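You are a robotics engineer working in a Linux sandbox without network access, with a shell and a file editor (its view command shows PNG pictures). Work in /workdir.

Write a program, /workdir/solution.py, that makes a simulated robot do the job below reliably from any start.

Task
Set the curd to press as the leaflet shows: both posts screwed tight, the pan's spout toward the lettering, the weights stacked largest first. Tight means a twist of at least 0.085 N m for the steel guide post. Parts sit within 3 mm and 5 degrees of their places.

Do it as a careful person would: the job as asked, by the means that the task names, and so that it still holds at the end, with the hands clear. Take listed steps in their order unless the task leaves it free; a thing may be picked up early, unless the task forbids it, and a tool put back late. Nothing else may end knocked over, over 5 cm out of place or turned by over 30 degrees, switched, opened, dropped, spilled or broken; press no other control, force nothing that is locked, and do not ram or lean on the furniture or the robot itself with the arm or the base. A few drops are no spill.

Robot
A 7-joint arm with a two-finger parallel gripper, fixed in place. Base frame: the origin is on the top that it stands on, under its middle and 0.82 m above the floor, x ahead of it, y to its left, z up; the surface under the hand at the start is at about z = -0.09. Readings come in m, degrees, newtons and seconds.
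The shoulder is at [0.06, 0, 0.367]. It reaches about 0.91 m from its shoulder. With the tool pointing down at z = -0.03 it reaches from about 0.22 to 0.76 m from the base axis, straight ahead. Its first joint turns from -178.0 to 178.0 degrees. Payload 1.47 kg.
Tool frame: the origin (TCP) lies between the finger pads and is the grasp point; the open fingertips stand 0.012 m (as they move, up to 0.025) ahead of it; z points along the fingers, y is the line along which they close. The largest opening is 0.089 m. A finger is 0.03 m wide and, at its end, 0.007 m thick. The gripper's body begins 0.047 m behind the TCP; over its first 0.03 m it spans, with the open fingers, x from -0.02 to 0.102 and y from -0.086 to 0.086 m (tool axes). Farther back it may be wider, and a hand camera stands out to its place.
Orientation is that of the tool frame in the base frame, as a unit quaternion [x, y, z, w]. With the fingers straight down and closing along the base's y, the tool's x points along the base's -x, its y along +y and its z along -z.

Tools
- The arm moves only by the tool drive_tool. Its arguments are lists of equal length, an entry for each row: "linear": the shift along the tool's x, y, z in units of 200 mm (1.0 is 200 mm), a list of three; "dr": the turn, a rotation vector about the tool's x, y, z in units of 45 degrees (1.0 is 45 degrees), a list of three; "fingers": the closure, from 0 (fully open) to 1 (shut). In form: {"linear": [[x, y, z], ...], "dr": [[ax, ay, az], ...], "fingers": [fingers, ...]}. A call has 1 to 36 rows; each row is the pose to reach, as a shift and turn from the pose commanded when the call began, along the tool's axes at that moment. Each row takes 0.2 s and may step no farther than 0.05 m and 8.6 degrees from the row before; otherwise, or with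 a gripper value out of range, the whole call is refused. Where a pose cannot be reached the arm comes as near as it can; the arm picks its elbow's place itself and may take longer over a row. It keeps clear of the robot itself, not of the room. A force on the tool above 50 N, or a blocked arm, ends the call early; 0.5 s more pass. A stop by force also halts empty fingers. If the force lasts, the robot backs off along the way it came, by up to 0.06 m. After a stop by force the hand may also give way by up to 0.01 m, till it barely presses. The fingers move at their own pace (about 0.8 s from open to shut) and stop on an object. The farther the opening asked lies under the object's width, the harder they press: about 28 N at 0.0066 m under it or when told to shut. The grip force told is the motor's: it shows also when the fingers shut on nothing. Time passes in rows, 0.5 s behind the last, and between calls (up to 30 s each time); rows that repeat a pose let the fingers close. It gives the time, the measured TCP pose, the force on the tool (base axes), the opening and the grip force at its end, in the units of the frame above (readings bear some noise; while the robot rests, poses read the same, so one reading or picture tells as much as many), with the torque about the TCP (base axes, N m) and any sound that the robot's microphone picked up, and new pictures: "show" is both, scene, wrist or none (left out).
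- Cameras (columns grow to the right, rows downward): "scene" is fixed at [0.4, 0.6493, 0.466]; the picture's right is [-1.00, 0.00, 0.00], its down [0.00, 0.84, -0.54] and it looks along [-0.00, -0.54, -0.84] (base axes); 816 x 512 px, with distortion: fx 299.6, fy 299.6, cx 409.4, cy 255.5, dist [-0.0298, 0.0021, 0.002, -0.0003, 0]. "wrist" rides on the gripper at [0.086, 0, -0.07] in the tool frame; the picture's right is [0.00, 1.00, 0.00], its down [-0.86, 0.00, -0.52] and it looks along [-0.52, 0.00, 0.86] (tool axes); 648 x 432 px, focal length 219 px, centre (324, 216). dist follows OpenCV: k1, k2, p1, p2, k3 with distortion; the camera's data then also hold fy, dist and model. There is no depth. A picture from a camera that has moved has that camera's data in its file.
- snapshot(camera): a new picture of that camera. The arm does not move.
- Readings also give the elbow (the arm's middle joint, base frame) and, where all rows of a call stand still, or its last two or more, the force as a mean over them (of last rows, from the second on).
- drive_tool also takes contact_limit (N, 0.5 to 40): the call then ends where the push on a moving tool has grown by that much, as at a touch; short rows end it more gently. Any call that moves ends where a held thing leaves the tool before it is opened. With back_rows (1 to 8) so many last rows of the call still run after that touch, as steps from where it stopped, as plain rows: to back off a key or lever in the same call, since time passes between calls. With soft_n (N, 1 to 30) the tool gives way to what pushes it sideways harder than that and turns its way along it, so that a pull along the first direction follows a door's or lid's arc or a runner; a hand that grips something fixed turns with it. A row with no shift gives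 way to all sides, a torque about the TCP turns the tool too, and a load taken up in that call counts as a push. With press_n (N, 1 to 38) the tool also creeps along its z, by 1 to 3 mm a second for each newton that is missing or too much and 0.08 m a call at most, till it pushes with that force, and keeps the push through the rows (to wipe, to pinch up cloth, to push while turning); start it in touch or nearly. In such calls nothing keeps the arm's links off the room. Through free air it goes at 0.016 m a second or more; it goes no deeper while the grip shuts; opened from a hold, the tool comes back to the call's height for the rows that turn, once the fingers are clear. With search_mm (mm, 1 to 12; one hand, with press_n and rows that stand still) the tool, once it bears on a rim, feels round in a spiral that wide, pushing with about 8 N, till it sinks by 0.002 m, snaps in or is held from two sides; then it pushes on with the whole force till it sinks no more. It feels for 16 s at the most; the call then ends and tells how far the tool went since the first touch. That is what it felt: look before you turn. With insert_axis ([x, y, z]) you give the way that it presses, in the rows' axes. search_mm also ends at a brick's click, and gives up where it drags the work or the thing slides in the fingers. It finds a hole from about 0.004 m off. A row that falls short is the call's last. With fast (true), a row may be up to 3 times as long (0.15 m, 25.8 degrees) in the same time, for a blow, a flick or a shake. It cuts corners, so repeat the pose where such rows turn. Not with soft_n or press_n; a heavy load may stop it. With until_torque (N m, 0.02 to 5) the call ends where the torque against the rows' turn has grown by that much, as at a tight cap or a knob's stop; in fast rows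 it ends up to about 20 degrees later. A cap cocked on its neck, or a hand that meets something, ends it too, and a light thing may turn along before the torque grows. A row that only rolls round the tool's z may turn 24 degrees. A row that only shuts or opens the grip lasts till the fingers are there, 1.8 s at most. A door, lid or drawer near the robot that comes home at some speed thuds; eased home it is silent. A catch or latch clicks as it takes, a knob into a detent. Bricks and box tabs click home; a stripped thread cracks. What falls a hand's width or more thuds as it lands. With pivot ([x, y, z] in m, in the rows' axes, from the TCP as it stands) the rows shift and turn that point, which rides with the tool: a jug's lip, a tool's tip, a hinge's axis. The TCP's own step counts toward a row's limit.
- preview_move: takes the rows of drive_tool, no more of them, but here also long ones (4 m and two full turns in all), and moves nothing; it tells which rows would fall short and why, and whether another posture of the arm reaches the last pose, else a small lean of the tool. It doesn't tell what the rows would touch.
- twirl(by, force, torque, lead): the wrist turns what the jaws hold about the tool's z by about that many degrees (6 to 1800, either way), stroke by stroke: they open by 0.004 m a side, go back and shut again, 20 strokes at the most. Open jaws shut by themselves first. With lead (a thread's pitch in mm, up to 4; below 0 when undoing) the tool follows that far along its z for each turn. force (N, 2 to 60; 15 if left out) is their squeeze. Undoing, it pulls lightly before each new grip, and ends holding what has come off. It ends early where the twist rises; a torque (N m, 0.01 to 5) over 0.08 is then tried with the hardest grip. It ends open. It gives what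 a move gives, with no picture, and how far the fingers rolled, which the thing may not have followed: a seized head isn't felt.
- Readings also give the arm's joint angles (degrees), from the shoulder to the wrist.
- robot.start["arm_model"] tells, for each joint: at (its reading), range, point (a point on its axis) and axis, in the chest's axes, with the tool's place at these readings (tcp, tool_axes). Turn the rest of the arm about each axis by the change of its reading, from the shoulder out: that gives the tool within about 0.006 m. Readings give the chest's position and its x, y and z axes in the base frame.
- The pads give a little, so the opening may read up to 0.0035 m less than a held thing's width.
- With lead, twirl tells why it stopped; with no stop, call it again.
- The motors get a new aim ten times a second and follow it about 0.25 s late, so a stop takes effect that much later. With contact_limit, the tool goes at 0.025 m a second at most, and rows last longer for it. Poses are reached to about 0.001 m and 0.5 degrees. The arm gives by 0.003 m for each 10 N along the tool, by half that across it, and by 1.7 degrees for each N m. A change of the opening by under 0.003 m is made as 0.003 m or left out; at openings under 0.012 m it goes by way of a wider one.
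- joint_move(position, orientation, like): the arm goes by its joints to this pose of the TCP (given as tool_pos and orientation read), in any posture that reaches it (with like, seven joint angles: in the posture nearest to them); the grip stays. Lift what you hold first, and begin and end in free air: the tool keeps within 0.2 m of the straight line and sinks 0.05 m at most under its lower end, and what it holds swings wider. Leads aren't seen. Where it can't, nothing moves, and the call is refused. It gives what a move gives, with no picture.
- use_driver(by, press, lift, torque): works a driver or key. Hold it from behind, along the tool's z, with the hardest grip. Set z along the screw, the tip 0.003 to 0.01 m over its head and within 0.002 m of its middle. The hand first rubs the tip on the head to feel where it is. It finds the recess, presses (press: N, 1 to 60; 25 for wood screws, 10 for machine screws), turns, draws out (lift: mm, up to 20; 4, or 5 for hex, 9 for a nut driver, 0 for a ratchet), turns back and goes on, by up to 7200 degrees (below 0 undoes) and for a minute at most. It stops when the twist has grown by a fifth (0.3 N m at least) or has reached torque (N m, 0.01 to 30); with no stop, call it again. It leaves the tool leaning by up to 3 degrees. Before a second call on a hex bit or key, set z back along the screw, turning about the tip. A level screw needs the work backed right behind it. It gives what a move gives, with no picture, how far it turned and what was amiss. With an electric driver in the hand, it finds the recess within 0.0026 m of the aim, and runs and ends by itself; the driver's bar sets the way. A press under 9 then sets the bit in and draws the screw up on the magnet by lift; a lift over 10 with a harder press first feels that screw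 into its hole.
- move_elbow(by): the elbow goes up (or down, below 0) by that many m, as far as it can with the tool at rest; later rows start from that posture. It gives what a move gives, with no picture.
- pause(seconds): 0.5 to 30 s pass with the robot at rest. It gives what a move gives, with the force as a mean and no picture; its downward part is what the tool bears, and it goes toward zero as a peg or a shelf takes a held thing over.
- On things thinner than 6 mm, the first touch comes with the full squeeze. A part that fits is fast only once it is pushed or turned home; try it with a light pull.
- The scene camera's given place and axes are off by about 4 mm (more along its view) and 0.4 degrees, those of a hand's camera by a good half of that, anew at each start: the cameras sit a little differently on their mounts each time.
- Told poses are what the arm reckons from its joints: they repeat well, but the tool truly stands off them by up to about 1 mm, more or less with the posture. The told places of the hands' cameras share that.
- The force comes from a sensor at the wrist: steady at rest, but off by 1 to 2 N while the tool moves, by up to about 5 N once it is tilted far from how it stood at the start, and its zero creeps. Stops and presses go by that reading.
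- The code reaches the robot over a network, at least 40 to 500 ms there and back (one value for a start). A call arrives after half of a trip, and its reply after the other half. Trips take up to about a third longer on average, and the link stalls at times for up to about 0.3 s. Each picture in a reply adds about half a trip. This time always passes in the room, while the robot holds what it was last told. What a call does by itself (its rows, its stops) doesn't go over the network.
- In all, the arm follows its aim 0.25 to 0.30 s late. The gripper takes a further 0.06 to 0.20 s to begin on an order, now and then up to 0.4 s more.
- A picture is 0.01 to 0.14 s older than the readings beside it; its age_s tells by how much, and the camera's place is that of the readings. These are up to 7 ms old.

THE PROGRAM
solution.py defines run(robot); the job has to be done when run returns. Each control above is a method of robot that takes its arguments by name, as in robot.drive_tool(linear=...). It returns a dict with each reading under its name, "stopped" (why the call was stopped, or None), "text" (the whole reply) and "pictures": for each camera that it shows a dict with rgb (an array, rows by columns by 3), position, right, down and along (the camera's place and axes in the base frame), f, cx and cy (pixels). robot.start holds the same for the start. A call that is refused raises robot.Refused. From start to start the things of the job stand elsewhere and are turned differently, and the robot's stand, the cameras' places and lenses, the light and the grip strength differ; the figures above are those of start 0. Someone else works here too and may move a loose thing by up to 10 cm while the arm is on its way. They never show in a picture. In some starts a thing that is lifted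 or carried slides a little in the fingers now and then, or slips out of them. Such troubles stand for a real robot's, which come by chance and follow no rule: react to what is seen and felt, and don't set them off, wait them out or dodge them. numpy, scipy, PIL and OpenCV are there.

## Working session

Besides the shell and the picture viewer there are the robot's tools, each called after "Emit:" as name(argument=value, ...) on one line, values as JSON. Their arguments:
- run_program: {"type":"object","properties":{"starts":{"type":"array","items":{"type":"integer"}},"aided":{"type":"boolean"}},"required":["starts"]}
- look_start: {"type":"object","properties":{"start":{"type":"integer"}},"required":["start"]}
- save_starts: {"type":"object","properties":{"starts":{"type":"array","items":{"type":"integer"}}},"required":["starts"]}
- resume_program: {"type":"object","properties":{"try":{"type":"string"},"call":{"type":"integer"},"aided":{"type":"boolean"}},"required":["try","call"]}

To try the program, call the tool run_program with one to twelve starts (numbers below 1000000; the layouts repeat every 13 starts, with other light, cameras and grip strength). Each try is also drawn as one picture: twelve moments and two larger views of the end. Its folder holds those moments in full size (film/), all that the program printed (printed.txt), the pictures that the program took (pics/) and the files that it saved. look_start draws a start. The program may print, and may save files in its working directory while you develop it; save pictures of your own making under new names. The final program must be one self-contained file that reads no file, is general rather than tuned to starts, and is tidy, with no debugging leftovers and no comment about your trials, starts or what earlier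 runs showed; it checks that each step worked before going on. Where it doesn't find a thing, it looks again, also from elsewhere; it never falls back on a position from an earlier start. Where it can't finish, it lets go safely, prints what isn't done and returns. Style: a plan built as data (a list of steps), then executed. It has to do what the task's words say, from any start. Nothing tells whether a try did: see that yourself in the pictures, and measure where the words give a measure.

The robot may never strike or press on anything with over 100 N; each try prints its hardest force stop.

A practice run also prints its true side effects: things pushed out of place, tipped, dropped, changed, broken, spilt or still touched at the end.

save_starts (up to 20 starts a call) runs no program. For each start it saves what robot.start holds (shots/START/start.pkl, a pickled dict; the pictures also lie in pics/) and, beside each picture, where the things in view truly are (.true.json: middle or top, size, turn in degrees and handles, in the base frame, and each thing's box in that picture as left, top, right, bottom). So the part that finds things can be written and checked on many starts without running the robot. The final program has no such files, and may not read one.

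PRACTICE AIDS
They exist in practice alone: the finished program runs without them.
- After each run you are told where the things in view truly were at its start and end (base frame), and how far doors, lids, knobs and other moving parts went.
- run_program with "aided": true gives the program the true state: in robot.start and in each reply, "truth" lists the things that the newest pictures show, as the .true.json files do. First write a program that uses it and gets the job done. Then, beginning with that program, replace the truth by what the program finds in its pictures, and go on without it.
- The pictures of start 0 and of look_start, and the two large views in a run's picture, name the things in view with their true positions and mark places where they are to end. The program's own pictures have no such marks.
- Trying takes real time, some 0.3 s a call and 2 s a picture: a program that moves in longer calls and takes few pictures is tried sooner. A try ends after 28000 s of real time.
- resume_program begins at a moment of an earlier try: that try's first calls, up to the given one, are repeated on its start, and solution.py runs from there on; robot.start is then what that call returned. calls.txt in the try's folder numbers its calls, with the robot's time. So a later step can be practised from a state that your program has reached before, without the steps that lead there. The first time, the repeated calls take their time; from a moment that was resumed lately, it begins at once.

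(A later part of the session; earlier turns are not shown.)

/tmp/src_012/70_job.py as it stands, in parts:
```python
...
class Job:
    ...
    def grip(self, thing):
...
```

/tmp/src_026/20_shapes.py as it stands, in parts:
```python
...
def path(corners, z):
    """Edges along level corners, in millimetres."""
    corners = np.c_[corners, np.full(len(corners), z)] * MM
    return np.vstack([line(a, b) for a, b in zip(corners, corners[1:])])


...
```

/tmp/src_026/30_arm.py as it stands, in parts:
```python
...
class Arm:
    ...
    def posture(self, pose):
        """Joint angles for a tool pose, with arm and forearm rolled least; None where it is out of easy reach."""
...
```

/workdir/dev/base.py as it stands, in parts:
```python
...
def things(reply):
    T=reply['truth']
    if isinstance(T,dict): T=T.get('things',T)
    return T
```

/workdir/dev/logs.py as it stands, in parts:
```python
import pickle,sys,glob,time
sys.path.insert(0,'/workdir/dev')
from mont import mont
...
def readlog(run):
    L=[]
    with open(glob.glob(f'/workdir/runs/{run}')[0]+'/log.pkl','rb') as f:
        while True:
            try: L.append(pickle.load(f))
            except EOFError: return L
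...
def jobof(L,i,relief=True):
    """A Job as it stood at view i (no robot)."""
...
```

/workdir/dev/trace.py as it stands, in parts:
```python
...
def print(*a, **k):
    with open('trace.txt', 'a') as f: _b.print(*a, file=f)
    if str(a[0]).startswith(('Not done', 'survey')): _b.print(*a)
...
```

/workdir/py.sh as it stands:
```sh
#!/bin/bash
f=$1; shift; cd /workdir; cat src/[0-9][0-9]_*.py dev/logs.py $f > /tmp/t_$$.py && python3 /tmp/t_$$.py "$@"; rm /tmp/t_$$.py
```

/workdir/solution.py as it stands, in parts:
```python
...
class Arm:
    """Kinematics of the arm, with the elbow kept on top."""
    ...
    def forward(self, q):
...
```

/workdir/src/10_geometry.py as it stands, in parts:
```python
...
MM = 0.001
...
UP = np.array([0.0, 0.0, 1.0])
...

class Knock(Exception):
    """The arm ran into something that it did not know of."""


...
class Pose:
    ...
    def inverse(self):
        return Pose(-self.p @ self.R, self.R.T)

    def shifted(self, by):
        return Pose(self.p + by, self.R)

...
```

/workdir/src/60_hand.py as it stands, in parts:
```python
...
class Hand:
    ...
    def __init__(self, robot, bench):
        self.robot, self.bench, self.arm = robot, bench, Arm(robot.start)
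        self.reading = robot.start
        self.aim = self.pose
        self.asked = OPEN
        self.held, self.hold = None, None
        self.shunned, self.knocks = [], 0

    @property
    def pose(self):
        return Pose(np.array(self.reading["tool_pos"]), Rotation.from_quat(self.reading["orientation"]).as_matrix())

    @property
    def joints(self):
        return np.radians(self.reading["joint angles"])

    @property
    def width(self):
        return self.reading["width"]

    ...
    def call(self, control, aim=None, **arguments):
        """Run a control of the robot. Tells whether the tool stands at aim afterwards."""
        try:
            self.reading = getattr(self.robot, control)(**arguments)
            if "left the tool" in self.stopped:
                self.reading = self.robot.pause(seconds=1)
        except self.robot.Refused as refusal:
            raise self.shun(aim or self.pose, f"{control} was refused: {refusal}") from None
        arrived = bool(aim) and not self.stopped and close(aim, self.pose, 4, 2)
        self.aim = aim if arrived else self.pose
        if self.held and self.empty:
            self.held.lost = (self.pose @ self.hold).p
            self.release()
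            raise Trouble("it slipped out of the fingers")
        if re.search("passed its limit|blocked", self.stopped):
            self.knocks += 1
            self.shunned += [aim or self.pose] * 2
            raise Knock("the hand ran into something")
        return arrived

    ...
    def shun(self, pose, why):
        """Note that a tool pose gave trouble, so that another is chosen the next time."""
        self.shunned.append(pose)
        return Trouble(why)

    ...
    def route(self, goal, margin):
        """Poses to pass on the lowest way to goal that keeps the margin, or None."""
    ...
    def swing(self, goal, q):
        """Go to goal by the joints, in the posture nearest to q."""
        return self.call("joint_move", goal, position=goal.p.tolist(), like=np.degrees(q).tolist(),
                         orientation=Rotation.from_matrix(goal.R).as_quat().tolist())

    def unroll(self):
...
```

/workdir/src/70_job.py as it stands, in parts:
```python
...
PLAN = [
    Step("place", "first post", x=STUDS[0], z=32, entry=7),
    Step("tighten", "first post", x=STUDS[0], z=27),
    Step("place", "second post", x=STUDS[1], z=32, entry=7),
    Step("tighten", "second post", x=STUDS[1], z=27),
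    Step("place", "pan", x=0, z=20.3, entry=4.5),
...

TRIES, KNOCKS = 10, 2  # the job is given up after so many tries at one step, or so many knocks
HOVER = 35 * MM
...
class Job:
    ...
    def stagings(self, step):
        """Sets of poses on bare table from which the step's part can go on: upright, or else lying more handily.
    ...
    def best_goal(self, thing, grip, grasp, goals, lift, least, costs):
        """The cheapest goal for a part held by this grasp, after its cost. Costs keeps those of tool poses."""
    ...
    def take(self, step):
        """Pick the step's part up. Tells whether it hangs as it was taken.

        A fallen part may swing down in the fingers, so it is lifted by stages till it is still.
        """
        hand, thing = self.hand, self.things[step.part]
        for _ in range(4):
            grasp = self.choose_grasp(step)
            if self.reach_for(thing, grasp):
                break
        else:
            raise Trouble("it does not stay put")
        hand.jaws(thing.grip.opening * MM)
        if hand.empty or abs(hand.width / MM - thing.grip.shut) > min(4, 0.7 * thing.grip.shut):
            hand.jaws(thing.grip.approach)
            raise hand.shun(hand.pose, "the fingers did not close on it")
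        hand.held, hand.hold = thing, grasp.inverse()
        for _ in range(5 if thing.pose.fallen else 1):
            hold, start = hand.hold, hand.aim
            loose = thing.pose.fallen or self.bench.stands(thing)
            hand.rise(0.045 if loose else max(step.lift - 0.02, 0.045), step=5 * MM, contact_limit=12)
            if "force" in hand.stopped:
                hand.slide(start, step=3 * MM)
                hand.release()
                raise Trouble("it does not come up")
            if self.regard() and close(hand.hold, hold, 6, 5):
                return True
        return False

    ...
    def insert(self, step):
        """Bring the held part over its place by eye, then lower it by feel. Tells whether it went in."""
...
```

```bash
cd /workdir && cat > /tmp/a162.py <<'E'
L=readlog('030_start162'); J=jobof(L,118); H=J.hand; st=PLAN[10]; t=J.things['medium weight']; t.lost=None
print('start q',np.degrees(H.joints), H.pose.p, 'range', np.degrees(J.arm.range).tolist())
for k in range(8):
  for goals in J.stagings(st):
    c,goal=J.best_goal(t,t.grip,H.hold.inverse(),goals,HOVER,0.5*MM,{})
    if goal: break
  tool=(goal@H.hold.inverse()).shifted(HOVER*UP); q=J.arm.posture(tool)
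  r=H.route(tool,0.008)
  print(round(c,1),tool.p,'z',tool.R[:,2],np.degrees(q), None if r is None else [(s.p, np.degrees(J.arm.posture(s)).round()) for s in r])
  H.shunned.append(tool)
E
./py.sh /tmp/a162.py
```

```text
start q [-84.28  27.71  24.5  136.6   43.17  45.77  26.46] [ 0.34 -0.23  0.09] range [[-175.0, 115.0], [-116.00000000000001, 118.00000000000001], [-175.0, 175.0], [-3.0000000000000004, 181.0], [-175.0, 175.0], [-95.0, 178.0], [-175.0, 175.0]]
6.4 [ 0.35 -0.19  0.07] z [ 0.35 -0.61 -0.71] [ 15.37  48.8  -18.26 164.76  31.97 -57.46  42.02] None
6.4 [ 0.36 -0.22  0.07] z [-0.35  0.61 -0.71] [ -48.1    43.17    5.53  105.7     8.77   74.84 -168.24] [(array([ 0.36, -0.22,  0.07]), array([ -48.,   43.,    6.,  106.,    9.,   75., -168.]))]
6.4 [ 0.37 -0.21  0.07] z [-0.68  0.18 -0.71] [-24.46  43.71  -4.35 104.42  -6.93  76.04 170.58] [(array([ 0.37, -0.21,  0.07]), array([-24.,  44.,  -4., 104.,  -7.,  76., 171.]))]
6.5 [ 0.36 -0.22  0.07] z [-0.    0.71 -0.71] [ -64.47   38.46   13.31  117.33   20.29   63.43 -156.74] [(array([ 0.36, -0.22,  0.07]), array([ -64.,   38.,   13.,  117.,   20.,   63., -157.]))]
6.6 [ 0.37 -0.2   0.07] z [-0.68 -0.18 -0.71] [ -8.48  39.37 -11.56 114.89 -18.26  65.9  158.54] [(array([ 0.34, -0.23,  0.09]), array([-83.,  26.,  23., 137.,  44.,  47.,  26.])), (array([ 0.37, -0.2 ,  0.09]), array([ -9.,  36., -11., 116., -19.,  69., 158.])), (array([ 0.37, -0.2 ,  0.07]), array([ -8.,  39., -12., 115., -18.,  66., 159.]))]
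7.1 [ 0.34 -0.21  0.07] z [ 0.71  0.   -0.71] [-117.29   55.06   40.84  165.21  -22.93  -33.96  -71.5 ] None
7.3 [ 0.35 -0.22  0.07] z [ 0.35  0.61 -0.71] [ -83.32   33.36   25.68  133.21   35.52   45.91 -150.29] [(array([ 0.35, -0.22,  0.07]), array([ -83.,   33.,   26.,  133.,   36.,   46., -150.]))]
7.9 [ 0.36 -0.19  0.07] z [ 0.   -0.71 -0.71] [ 61.05  55.86 -53.89 158.19  10.82  -2.89  96.42] None
```

```bash
cd /workdir && cat src/[0-9][0-9]_*.py > solution.py && cat >> solution.py <<'E'


def run(robot):
    np.set_printoptions(precision=2, suppress=True, linewidth=200)
    arm = Arm(ARM) if False else None
    print(robot.start.keys())
    q0 = np.radians(robot.start.get("joint angles", [-84.28, 27.71, 24.5, 136.6, 43.17, 45.77, 26.46]))
    arm = Arm(robot.start)
    print("q0", np.degrees(q0))
    def move(q, text):
        pose = arm.forward(q)[0]
        try:
            r = robot.joint_move(position=pose.p.tolist(), like=np.degrees(q).tolist(), orientation=Rotation.from_matrix(pose.R).as_quat().tolist())
            print(text, "ok", pose.p, np.degrees(q), np.array(r["joint angles"]), r["stopped"], r["width"])
            return True
        except robot.Refused as e:
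            print(text, "REFUSED", pose.p, np.degrees(q), e)
            return False
    high = arm.posture(arm.forward(q0)[0].shifted(0.1 * UP))
    move(high, "up")
    for goal in ([-48.1, 43.17, 5.53, 105.7, 8.77, 74.84, -168.24], [-24.46, 43.71, -4.35, 104.42, -6.93, 76.04, 170.58], [-64.47, 38.46, 13.31, 117.33, 20.29, 63.43, -156.74]):
        goal = arm.posture(arm.forward(np.radians(goal))[0].shifted(0.08 * UP))
        if move(goal, "direct"):
            move(high, "back")
            continue
        for k in (0.5, 0.8, 1):
            move(high + k * (goal - high), f"part {k}")
        move((high + goal) / 2, "back half")
        move(high, "back")
E
python3 -m py_compile solution.py; rm -rf __pycache__
```

```text
(no output)
```

Emit:
resume_program(try="030_start162", call=358)

```text
start 162: the program ran to its end; ended at 939 s after 11 calls; force stops 0; side effects: cp weight medium is still touched; picture: runs/031_start162/film.png
truly, at the start (base frame, m): cheese press base middle [0.499, -0.022, 0.02], turned 136.0 degrees; blue whey pan middle [0.337, -0.196, 0.011], turned 55.0 degrees; wrapped curd middle [0.599, -0.375, 0.02], turned 96.0 degrees; perforated cheese hoop middle [0.225, -0.024, 0.035], turned 145.0 degrees; wooden follower middle [0.435, -0.35, 0.028], turned -77.0 degrees; pressing bar middle [0.301, 0.173, 0.05], turned -50.0 degrees; large iron weight middle [0.64, -0.13, 0.014], turned -54.0 degrees; medium iron weight middle [0.379, -0.072, 0.011], turned 34.0 degrees; small iron weight middle [0.242, 0.1, 0.011], turned -91.0 degrees; steel guide post middle [0.754, -0.149, 0.088], turned -77.0 degrees; steel guide post middle [0.768, -0.208, 0.088], turned -77.0 degrees; curd stand middle [0.504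, -0.253, 0.003], turned -45.0 degrees
truly, at the end (base frame, m): cheese press base middle [0.499, -0.022, 0.02], turned 136.0 degrees; blue whey pan middle [0.508, -0.013, 0.032], turned 136.0 degrees; perforated cheese hoop middle [0.498, -0.022, 0.06], turned -154.0 degrees; pressing bar middle [0.498, -0.022, 0.176], turned -44.0 degrees; large iron weight middle [0.498, -0.021, 0.156], turned -89.0 degrees; medium iron weight middle [0.353, -0.216, 0.169], turned -34.0 degrees; small iron weight middle [0.242, 0.1, 0.011], turned -91.0 degrees; steel guide post middle [0.438, 0.037, 0.107], turned -53.0 degrees; steel guide post middle [0.56, -0.081, 0.107], turned -56.0 degrees; curd stand middle [0.504, -0.253, 0.003], turned -45.0 degrees
dict_keys(['stopped', 'text', 'time', 'tool_pos', 'orientation', 'force', 'ft_torque', 'width', 'grasp_force', 'joint angles', 'elbow', "joints allow a turn about the tool's z of", 'chest position', 'chest axes', 'pictures', 'arm_model'])
q0 [-70.5  25.8  11.  136.   50.3  50.1  21.6]
up ok [ 0.34 -0.23  0.19] [-67.03   8.44   5.97 138.44  45.93  62.66  31.61] [-65.8   8.4   4.7 138.5  46.1  62.8  31.4] None 0.0488
direct ok [ 0.36 -0.22  0.15] [ -47.19   32.79    4.34  107.23    9.92   83.62 -167.66] [ -48.    32.8    5.2  107.2    9.5   83.4 -167.1] None 0.0488
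back ok [ 0.34 -0.23  0.19] [-67.03   8.44   5.97 138.44  45.93  62.66  31.61] [-59.8   8.5  -1.4 138.3  46.9  63.6  30.8] None 0.0488
direct ok [ 0.37 -0.21  0.15] [-25.13  33.47  -3.46 105.92  -7.83  84.74 170.1 ] [-23.1  33.5  -5.8 106.   -6.8  84.6 169.2] None 0.0488
back ok [ 0.34 -0.23  0.19] [-67.03   8.44   5.97 138.44  45.93  62.66  31.61] [-63.3   8.3   2.1 138.4  46.5  62.9  31.1] None 0.0488
direct REFUSED [ 0.36 -0.22  0.15] [ -60.83   26.5     9.16  119.06   23.21   73.45 -155.85] it found no way there; nothing moved
part 0.5 ok [ 0.35 -0.22  0.17] [-63.93  17.47   7.57 128.75  34.57  68.05 -62.12] [-63.6  17.6   7.3 128.5  34.5  68.4 -62. ] None 0.0488
part 0.8 ok [ 0.35 -0.22  0.15] [ -62.07   22.88    8.52  122.94   27.75   71.29 -118.36] [ -63.5   23.     9.9  122.9   27.4   71.3 -118. ] None 0.0488
part 1 ok [ 0.36 -0.22  0.15] [ -60.83   26.5     9.16  119.06   23.21   73.45 -155.85] [ -60.9   26.5    9.3  118.9   23.1   73.5 -155.5] None 0.0488
back half ok [ 0.35 -0.22  0.17] [-63.93  17.47   7.57 128.75  34.57  68.05 -62.12] [-60.5  17.6   4.  128.4  35.4  68.9 -62.8] None 0.0488
back ok [ 0.34 -0.23  0.19] [-67.03   8.44   5.97 138.44  45.93  62.66  31.61] [-62.2   8.5   1.  138.3  46.6  63.3  30.9] None 0.0488
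```

```bash
cd /workdir && cat > /tmp/e1.py <<'E'
import sys; sys.path.insert(0,'/workdir/dev'); from ed import sub
sub('10_geometry.py','''class Knock(Exception):''','''class Refusal(Trouble):
    """The robot would not make a move."""


class Knock(Exception):''')
sub('60_hand.py','''    @property
    def empty(self):
        return self.width < 1 * MM or self.reading["grasp_force"] < 0.6
''','''    def grips(self, thing, slack):
        """Whether the fingers press on something that is as wide as the part, give or take so many millimetres."""
        return self.width > 1 * MM and self.reading["grasp_force"] > 0.6 \\
            and abs(self.width / MM - thing.grip.shut) < slack
''')
sub('60_hand.py','''            raise self.shun(aim or self.pose, f"{control} was refused: {refusal}") from None''','''            raise Refusal(f"{control} was refused: {refusal}") from None''')
sub('60_hand.py','''        if self.held and self.empty:''','''        if self.held and not self.grips(self.held, 7):''')
sub('60_hand.py','''        """Go to goal by the joints, in the posture nearest to q."""
        return self.call("joint_move", goal, position=goal.p.tolist(), like=np.degrees(q).tolist(),
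                         orientation=Rotation.from_matrix(goal.R).as_quat().tolist())
''','''        """Go to goal by the joints, in the posture nearest to q, or else half way. Tells whether it got there."""
        half = (self.joints + q) / 2
        for pose, like in ((goal, q), (self.arm.forward(half)[0], half)):
            with suppress(Refusal):
                return self.call("joint_move", pose, position=pose.p.tolist(), like=np.degrees(like).tolist(),
                                 orientation=Rotation.from_matrix(pose.R).as_quat().tolist()) and pose is goal
        raise self.shun(goal, "the robot finds no way there")
''')
sub('70_job.py','''        if hand.empty or abs(hand.width / MM - thing.grip.shut) > min(4, 0.7 * thing.grip.shut):''','''        if not hand.grips(thing, min(4, 0.7 * thing.grip.shut)):''')
sub('70_job.py','TRIES, KNOCKS = 10, 2','TRIES, KNOCKS = 12, 2')
E
python3 /tmp/e1.py; grep -n "empty" src/*.py dev/trace.py; cat src/40_vision.py
```

```text
src/30_arm.py:54:        points, axes = np.empty((7, 3)), np.empty((7, 3))
src/60_hand.py:86:        """Set the empty fingers to an opening, first rising till there is room for it."""


# ---------------------------------------------------------------- seeing

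def camera_axes(picture):
    return Rotation.from_matrix(np.array([picture["right"], picture["down"], picture["along"]]).T).as_matrix()


def tint(rgb):
    logs = np.log(rgb + 4)
    return np.stack([logs[..., 0] - logs[..., 1], logs[..., 2] - logs[..., 1], logs[..., 1]], -1)


def likeness(tints, colour):
    """From 1 for the same colour to 0 for quite another."""
    return 1 / (1 + ((tints - np.float32(colour)) ** 2) @ np.float32([0.11 ** -2, 0.14 ** -2, 0.55 ** -2]))


class Grid:
    """The cells of a level square; columns run along x, rows along y."""

    def __init__(self, centre, half, cell):
        self.cell, self.size = cell, 2 * int(half / cell) + 1
        self.corner = centre[:2] - cell * (self.size // 2)

    def place(self, row, column, z):
        return np.r_[self.corner + self.cell * np.array([column, row]), z]

    def pixels(self, points):
        return (points[..., :2] - self.corner) / self.cell


def sample(image, pixels, how=cv2.INTER_LINEAR):
    if not len(pixels):
        return np.zeros(pixels.shape[:-1] + image.shape[2:], image.dtype)
    grid = pixels.reshape(len(pixels), -1, 2).astype(np.float32)
    return cv2.remap(image, grid, None, how).reshape(pixels.shape[:-1] + image.shape[2:])


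class View:
    """A picture from the hand's camera, with the hand itself masked out."""

    def __init__(self, picture, tool, width, mount):
        self.image = cv2.GaussianBlur(picture["rgb"].astype(np.float32), (0, 0), 0.6)
        self.told = Pose(tool.p, camera_axes(picture))
        self.focal, self.centre = picture["f"], np.array([picture["cx"], picture["cy"]]) - 0.5
        self.tool, self.mount = tool, mount
        self.free = np.ones(self.image.shape[:2], np.uint8)
        for solid in finger_solids(width) + HAND_BODY[:1]:
            self.paint(self.free, solid.at(tool), 1.5 * MM, 0)
        self.free[:3] = self.free[-3:] = self.free[:, :3] = self.free[:, -3:] = 0

    @property
    def camera(self):
        return self.told @ self.mount

    def project(self, points):
        local = self.camera.local(points)
        return self.focal * local[..., :2] / np.maximum(local[..., 2:], 0.005) + self.centre

    def paint(self, mask, solid, margin, value):
        outline = self.project(Solid(solid.pose, solid.half + margin, solid.round).skin(0.03))
        cv2.fillConvexPoly(mask, cv2.convexHull(outline.astype(np.int32)), value)

    def without(self, solids):
        """The same view with these solids masked out."""
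        view = copy(self)
        view.free = self.free.copy()
        for solid in solids:
            self.paint(view.free, solid, 6 * MM, 0)
        return view

    def shows(self, points, solids=()):
        seen = sample(self.free, self.project(points), cv2.INTER_NEAREST) > 0
        for solid in solids:
            seen &= ~solid.hides(points, self.camera.p)
        return seen

    def flatten(self, image, grid, z):
        """The image laid on the grid at height z, and how well each cell is seen."""
        camera = self.camera
        plane = np.c_[np.eye(3, 2) * grid.cell, grid.place(0, 0, z) - camera.p]
        lens = np.array([[self.focal, 0, self.centre[0]], [0, self.focal, self.centre[1]], [0, 0, 1]])
        warp = lens @ camera.R.T @ plane
        flat, free = (cv2.warpPerspective(layer, warp, (grid.size, grid.size), flags=how | cv2.WARP_INVERSE_MAP)
                      for layer, how in ((image, cv2.INTER_LINEAR), (self.free, cv2.INTER_NEAREST)))
        x, y = np.float32(plane[:2, 2:] + grid.cell * np.arange(grid.size))
        ahead = np.float32(camera.R[:, 2])
        free = cv2.erode(free, None) * (ahead[0] * x + ahead[1] * y[:, None] + ahead[2] * np.float32(plane[2, 2]) > 0)
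        return flat, free * np.float32(0.1) / (x ** 2 + y[:, None] ** 2 + np.float32(plane[2, 2] ** 2))

    def edges_of(self, form, others=()):
        """The edges of a placed shape that this picture should show."""
        edges = form.contour(self.camera.p)
        return edges[self.shows(edges[:, :3], form.solids + list(others))]

    def crossings(self, edges):
        pixels = self.project(edges[:, :3])
        along = unit(self.project(edges[:, :3] + 0.1 * MM * edges[:, 3:]) - pixels + 1e-9)
        return pixels, along, along[:, ::-1] * (1, -1)

    def match(self, edges, reach):
        """For model edges: the pixel offset to the picture's edge, its strength and its gradient in space."""
        pixels, along, across = self.crossings(edges)
        steps = np.arange(-reach - 1, reach + 1.01, 0.5)
        spots = pixels[:, None] + steps[:, None] * across[:, None]
        profile = sum(sample(self.image, spots + k * along[:, None]) for k in (-1, 0, 1)) / 3
        slope = np.linalg.norm(profile[:, 2:] - profile[:, :-2], axis=-1)
        before, peak, after = slope[:, :-2], slope[:, 1:-1], slope[:, 2:]
        merit = np.sqrt(peak) * ((peak >= before) & (peak > after)) / (1 + (steps[2:-2] / reach) ** 2)
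        best = np.arange(len(edges)), merit.argmax(1)
        bend = np.minimum(before[best] - 2 * peak[best] + after[best], -1e-6)
        offset = steps[2:-2][best[1]] + 0.25 * np.clip((before[best] - after[best]) / bend, -1, 1)
        strength = np.where(merit[best] > 0, peak[best] ** 2 / (peak[best] ** 2 + 5.0 ** 2), 0)
        local = self.camera.local(edges[:, :3])
        gradient = np.c_[across, -(across * local[:, :2]).sum(1) / local[:, 2]] * self.focal / local[:, 2:]
        return offset, strength, gradient @ self.camera.R.T

    def support(self, edges):
        """For model edges: near 1 where the picture has such an edge, near 0 on average elsewhere."""
        pixels, along, across = self.crossings(edges)
        over, beside = (((sample(self.image, pixels + 0.7 * way) - sample(self.image, pixels - 0.7 * way)) ** 2).sum(-1)
                        for way in (across, along))
        return (over - beside) / (over + beside + 8.0 ** 2)


def fit(views, form, pose, spread, reaches, others=(), mount=None):
    """Move a shape onto the pictures' edges.

    Spread tells how far it may be off, along and about its own axes. A mount that is given is corrected too.
    """
    stiffness = np.r_[np.asarray(spread), [4 * MM] * 3, [0.4 * DEG] * 3] ** -2.0
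    size, moved = 12 if mount else 6, np.zeros(12)
    for reach in reaches:
        normal, pull = np.diag(stiffness), -stiffness * moved
        placed = form.at(pose)
        for view in views:
            edges, camera = view.edges_of(placed, others), view.camera
            if len(edges):
                offset, strength, gradient = view.match(edges, reach)
                weight = 0.2 * strength / (1 + (offset / (0.25 * reach + 0.15)) ** 2) ** 2
                J = np.hstack([gradient @ pose.R, np.cross(edges[:, :3] - pose.p, gradient) @ pose.R,
                               -gradient @ camera.R, -np.cross(edges[:, :3] - camera.p, gradient) @ camera.R])
                normal += J.T @ (J * weight[:, None])
                pull += J.T @ (weight * offset)
        step = np.linalg.solve(normal[:size, :size], pull[:size])
        moved[:size] += step
        pose = pose @ Pose(step[:3], turn(step[3:6]))
        if mount:
            mount.p, mount.R = mount.place(step[6:9]), mount.R @ turn(step[9:])
    return pose


def explore(views, form, pose, spread, judge, rounds, others=()):
    """Fit a shape from many starts about pose, closing in on the best. Returns the judge's mark and that pose."""
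    draw, found = np.random.default_rng(0), []
    for k, count in enumerate(rounds):
        centres = [entry[1] for entry in found[:3]] or [pose]
        for n in range(count):
            offset = spread * draw.uniform(-2, 2, 6) * (draw.random(6) < 0.55) * 0.45 ** k
            start = centres[n % len(centres)] @ Pose(offset[:3], turn(offset[3:]))
            fitted = fit(views, form, start, 0.4 * spread, (8, 5, 3, 2), others)
            found.append((judge(fitted), fitted))
        found.sort(key=mark, reverse=True)
    return found[0]


def agreement(views, form, table, others=()):
    """How well a placed shape explains the pictures: by its edges, and by its colour."""
    support, weights = [[0.0] * 10], [[1.0] * 10]
    colours, kinds = np.unique(form.spots[:, 3:], axis=0, return_inverse=True)
    alike, counts = np.zeros(len(colours)), np.ones(len(colours))
    for view in views:
        edges = view.edges_of(form, others)
        support.append(view.support(edges))
        weights.append(0.1 / ((edges[:, :3] - view.camera.p) ** 2).sum(1))
        seen = view.shows(form.spots[:, :3], form.solids + list(others))
        tints = tint(sample(view.image, view.project(form.spots[seen, :3]))) - table
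        np.add.at(alike, kinds.ravel()[seen], likeness(tints, form.spots[seen, 3:]))
        np.add.at(counts, kinds.ravel()[seen], 1)
    edges = np.average(np.concatenate(support), weights=np.concatenate(weights))
    return edges, np.prod(alike / counts) ** (1 / len(colours))


class Scan:
    """Edge directions and colours of level slices through the scene, averaged over some views."""

    def __init__(self, views, grid, level, table):
        self.views, self.grid, self.level, self.table = views, grid, level, table
        self.images = [cv2.GaussianBlur(v.image, (0, 0), 0.4 * grid.cell * v.focal / (v.camera.p[2] - level))
                       for v in views]
        self.slices = {}

    def slice(self, height, colour=None):
        """The likeness to a colour or, without one, the doubled edge angle as two layers."""
        key = round(height / (2 * MM)), colour
        if key not in self.slices:
            total, weight = 0, np.float32(0.15)
            for view, image in zip(self.views, self.images):
                flat, seen = view.flatten(image, self.grid, self.level + height)
                if colour:
                    layers = likeness(tint(flat) - self.table, colour)[None]
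                else:
                    gx, gy = (cv2.Sobel(flat, -1, *way, scale=0.25) for way in ((1, 0), (0, 1)))
                    layers = np.stack([gy * gy - gx * gx, -2 * gx * gy]) @ np.ones(3, np.float32)
                    layers /= np.hypot(*layers) + 12 ** 2
                total, weight = total + layers * seen, weight + seen
            self.slices[key] = total / weight
        return self.slices[key]

    def candidates(self, form, count):
        """The likeliest poses of a shape that stands on the table."""
        grid, size = self.grid, self.grid.size
        edges = form.edges[np.abs(form.edges[:, 5]) < 0.45]
        edges = edges[::1 + len(edges) // 100]
        pad = int(max(form.radius, np.abs(form.spots[:, :2]).max() * 1.5) / grid.cell) + 2
        padded = {}

        def layers(row, colour=None):
            whole = self.slice(row[2], colour)
            if id(whole) not in padded:
                padded[id(whole)] = np.pad(whole, ((0, 0), (pad, pad), (pad, pad)))
            i, j = pad + np.round(row[1::-1] / grid.cell).astype(int)
            return padded[id(whole)][:, i:i + size, j:j + size]

        best, best_yaw = np.zeros((2, size, size), np.float32)
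        turns = 1 + int(form.symmetry * form.radius / (2 * grid.cell))
        for yaw in np.linspace(0, form.symmetry, turns, endpoint=False):
            turned = Shape([], edges, form.spots).at(upright(np.zeros(3), yaw))
            lines = np.zeros_like(best)
            for row in turned.edges:
                double = 2 * np.arctan2(row[4], row[3])
                for layer, share in zip(layers(row), (np.cos(double), np.sin(double))):
                    cv2.scaleAdd(layer, share / len(edges), lines, lines)
            score = lines * sum(layers(row, tuple(row[3:]))[0] for row in turned.spots) ** 2
            best_yaw[score > best] = yaw
            best = np.maximum(best, score)
        peaks = np.argwhere((best == ndimage.maximum_filter(best, 9)) & (best > 0))
        peaks = peaks[np.argsort(-best[tuple(peaks.T)])[:count]]
        return [upright(grid.place(i, j, self.level), best_yaw[i, j]) for i, j in peaks]


def find_table(views, centre, top):
    """The height below top at which the views' wood grain agrees best, and the wood's colour."""
    grid = Grid(centre, 0.55, 4 * MM)
    grains, woods = [], []
    for view in views:
        tints = tint(view.image)
        wood = (likeness(tints, (0.165, -0.33, 5.2)) > 0.35) & (view.free > 0)
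        grain = cv2.GaussianBlur(tints[..., 2], (0, 0), 1.2) - cv2.GaussianBlur(tints[..., 2], (0, 0), 4)
        grains.append(np.tanh(grain / 0.01) * ndimage.binary_erosion(wood, iterations=3))
        woods.append(tints[wood])

    def accord(z):
        flats = np.array([np.prod([flat, seen > 0], axis=0) for flat, seen in
                          (view.flatten(grain, grid, z) for view, grain in zip(views, grains))])
        return (flats.sum(0) ** 2).sum() / ((flats ** 2).sum() + 1)

    rough = max(np.arange(top - 0.45, top, 6 * MM), key=accord)
    return max(rough + np.arange(-6, 7) * MM, key=accord), np.median(np.vstack(woods), axis=0)


def depths(region, pitch):
    """For each cell, how deep it lies in a region; below 0 outside it."""
    return ndimage.distance_transform_edt(region, pitch) - ndimage.distance_transform_edt(~region, pitch)


class Relief:
    """Whatever else stands about: the low space through which no view sees the table or a known thing."""

    def __init__(self, views, grid, level, table, known):
        self.grid, self.level, self.step = grid, level, 0.01
        masks = []
        for view in views:
            bare = (likeness(tint(view.image) - table, WOOD) > 0.45).astype(np.uint8)
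            for solid in known:
                view.paint(bare, solid, 5 * MM, 1)
            masks.append(cv2.morphologyEx(bare, cv2.MORPH_CLOSE, np.ones((5, 5))))
        filled = np.zeros((18, grid.size, grid.size), bool)
        for k in range(13):
            flats = [view.flatten(mask, grid, level + k * self.step) for view, mask in zip(views, masks)]
            through = sum(flat * seen for flat, seen in flats)
            filled[k] = through == 0
            if k == 0:
                self.ground = depths(through > 0.7 * sum(seen for _, seen in flats), grid.cell)
            filled[k] &= filled[k - 1] if k else ndimage.binary_opening(filled[0])
        self.distances = depths(~filled, (self.step, grid.cell, grid.cell))

    def distance(self, points):
        points = np.atleast_2d(points)
        layers = (points[:, 2] - self.level) / self.step
        columns, rows = self.grid.pixels(points).T
        near = ndimage.map_coordinates(self.distances, [layers, rows, columns], order=1, mode="nearest")
        return near + self.step * np.maximum(layers - len(self.distances), 0)

    def room(self, points):
        """How far the table is sure to reach round these points; below 0, how far off it they lie."""
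        columns, rows = self.grid.pixels(np.atleast_2d(points)).T
        return ndimage.map_coordinates(self.ground, [rows, columns], order=1, cval=-1)


def lettering(views, base, side):
    """How much the middle of a long side of the base is marked, compared with its ends.

    A side that is not in view counts as between blank and lettered.
    """
    x, z = np.meshgrid(np.arange(-90, 90.0), np.arange(6, 14.0))
    points, marks = base.place(np.stack([x, np.full_like(x, 65 * side), z], -1) * MM), []
    for view in views:
        seen = view.shows(points.reshape(-1, 3), BASE.at(base).solids).reshape(x.shape).all(0)
        middle, ends = seen & (np.abs(x[0]) < 36), seen & (np.abs(x[0]) > 46)
        if middle.sum() >= 50 and ends.sum() >= 40:
            shade = tint(sample(view.image, view.project(points)))[..., 2].mean(0)
            ripple = np.abs(shade - ndimage.gaussian_filter1d(shade, 4))
            lighter = shade[middle].mean() - np.median(shade[ends])
            marks.append(lighter + 4 * (np.median(ripple[middle]) - np.median(ripple[ends])))
    return np.mean(marks) if marks else 0.22
```

```bash
cd /workdir && cat > /tmp/e2.py <<'E'
import sys; sys.path.insert(0,'/workdir/dev'); from ed import sub
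sub('60_hand.py','''    def grips(self, thing, slack):
        """Whether the fingers press on something that is as wide as the part, give or take so many millimetres."""
        return self.width > 1 * MM and self.reading["grasp_force"] > 0.6 \\
            and abs(self.width / MM - thing.grip.shut) < slack
''','''    def misfit(self, thing):
        """By how many millimetres what the fingers press on is wider than the part; minus infinity if they are empty."""
        empty = self.width < 1 * MM or self.reading["grasp_force"] < 0.6
        return -np.inf if empty else self.width / MM - thing.grip.shut
''')
sub('60_hand.py','''minus infinity if they are empty."""''','''minus infinity for nothing."""''')
sub('60_hand.py','''        if self.held and not self.grips(self.held, 7):''','''        if self.held and self.misfit(self.held) < -7:''')
sub('70_job.py','''        if not hand.grips(thing, min(4, 0.7 * thing.grip.shut)):''','''        if abs(hand.misfit(thing)) > min(4, 0.7 * thing.grip.shut):''')
E
python3 /tmp/e2.py; ./build.sh trace; awk 'length>120' src/*.py
```

```text
(no output)
```

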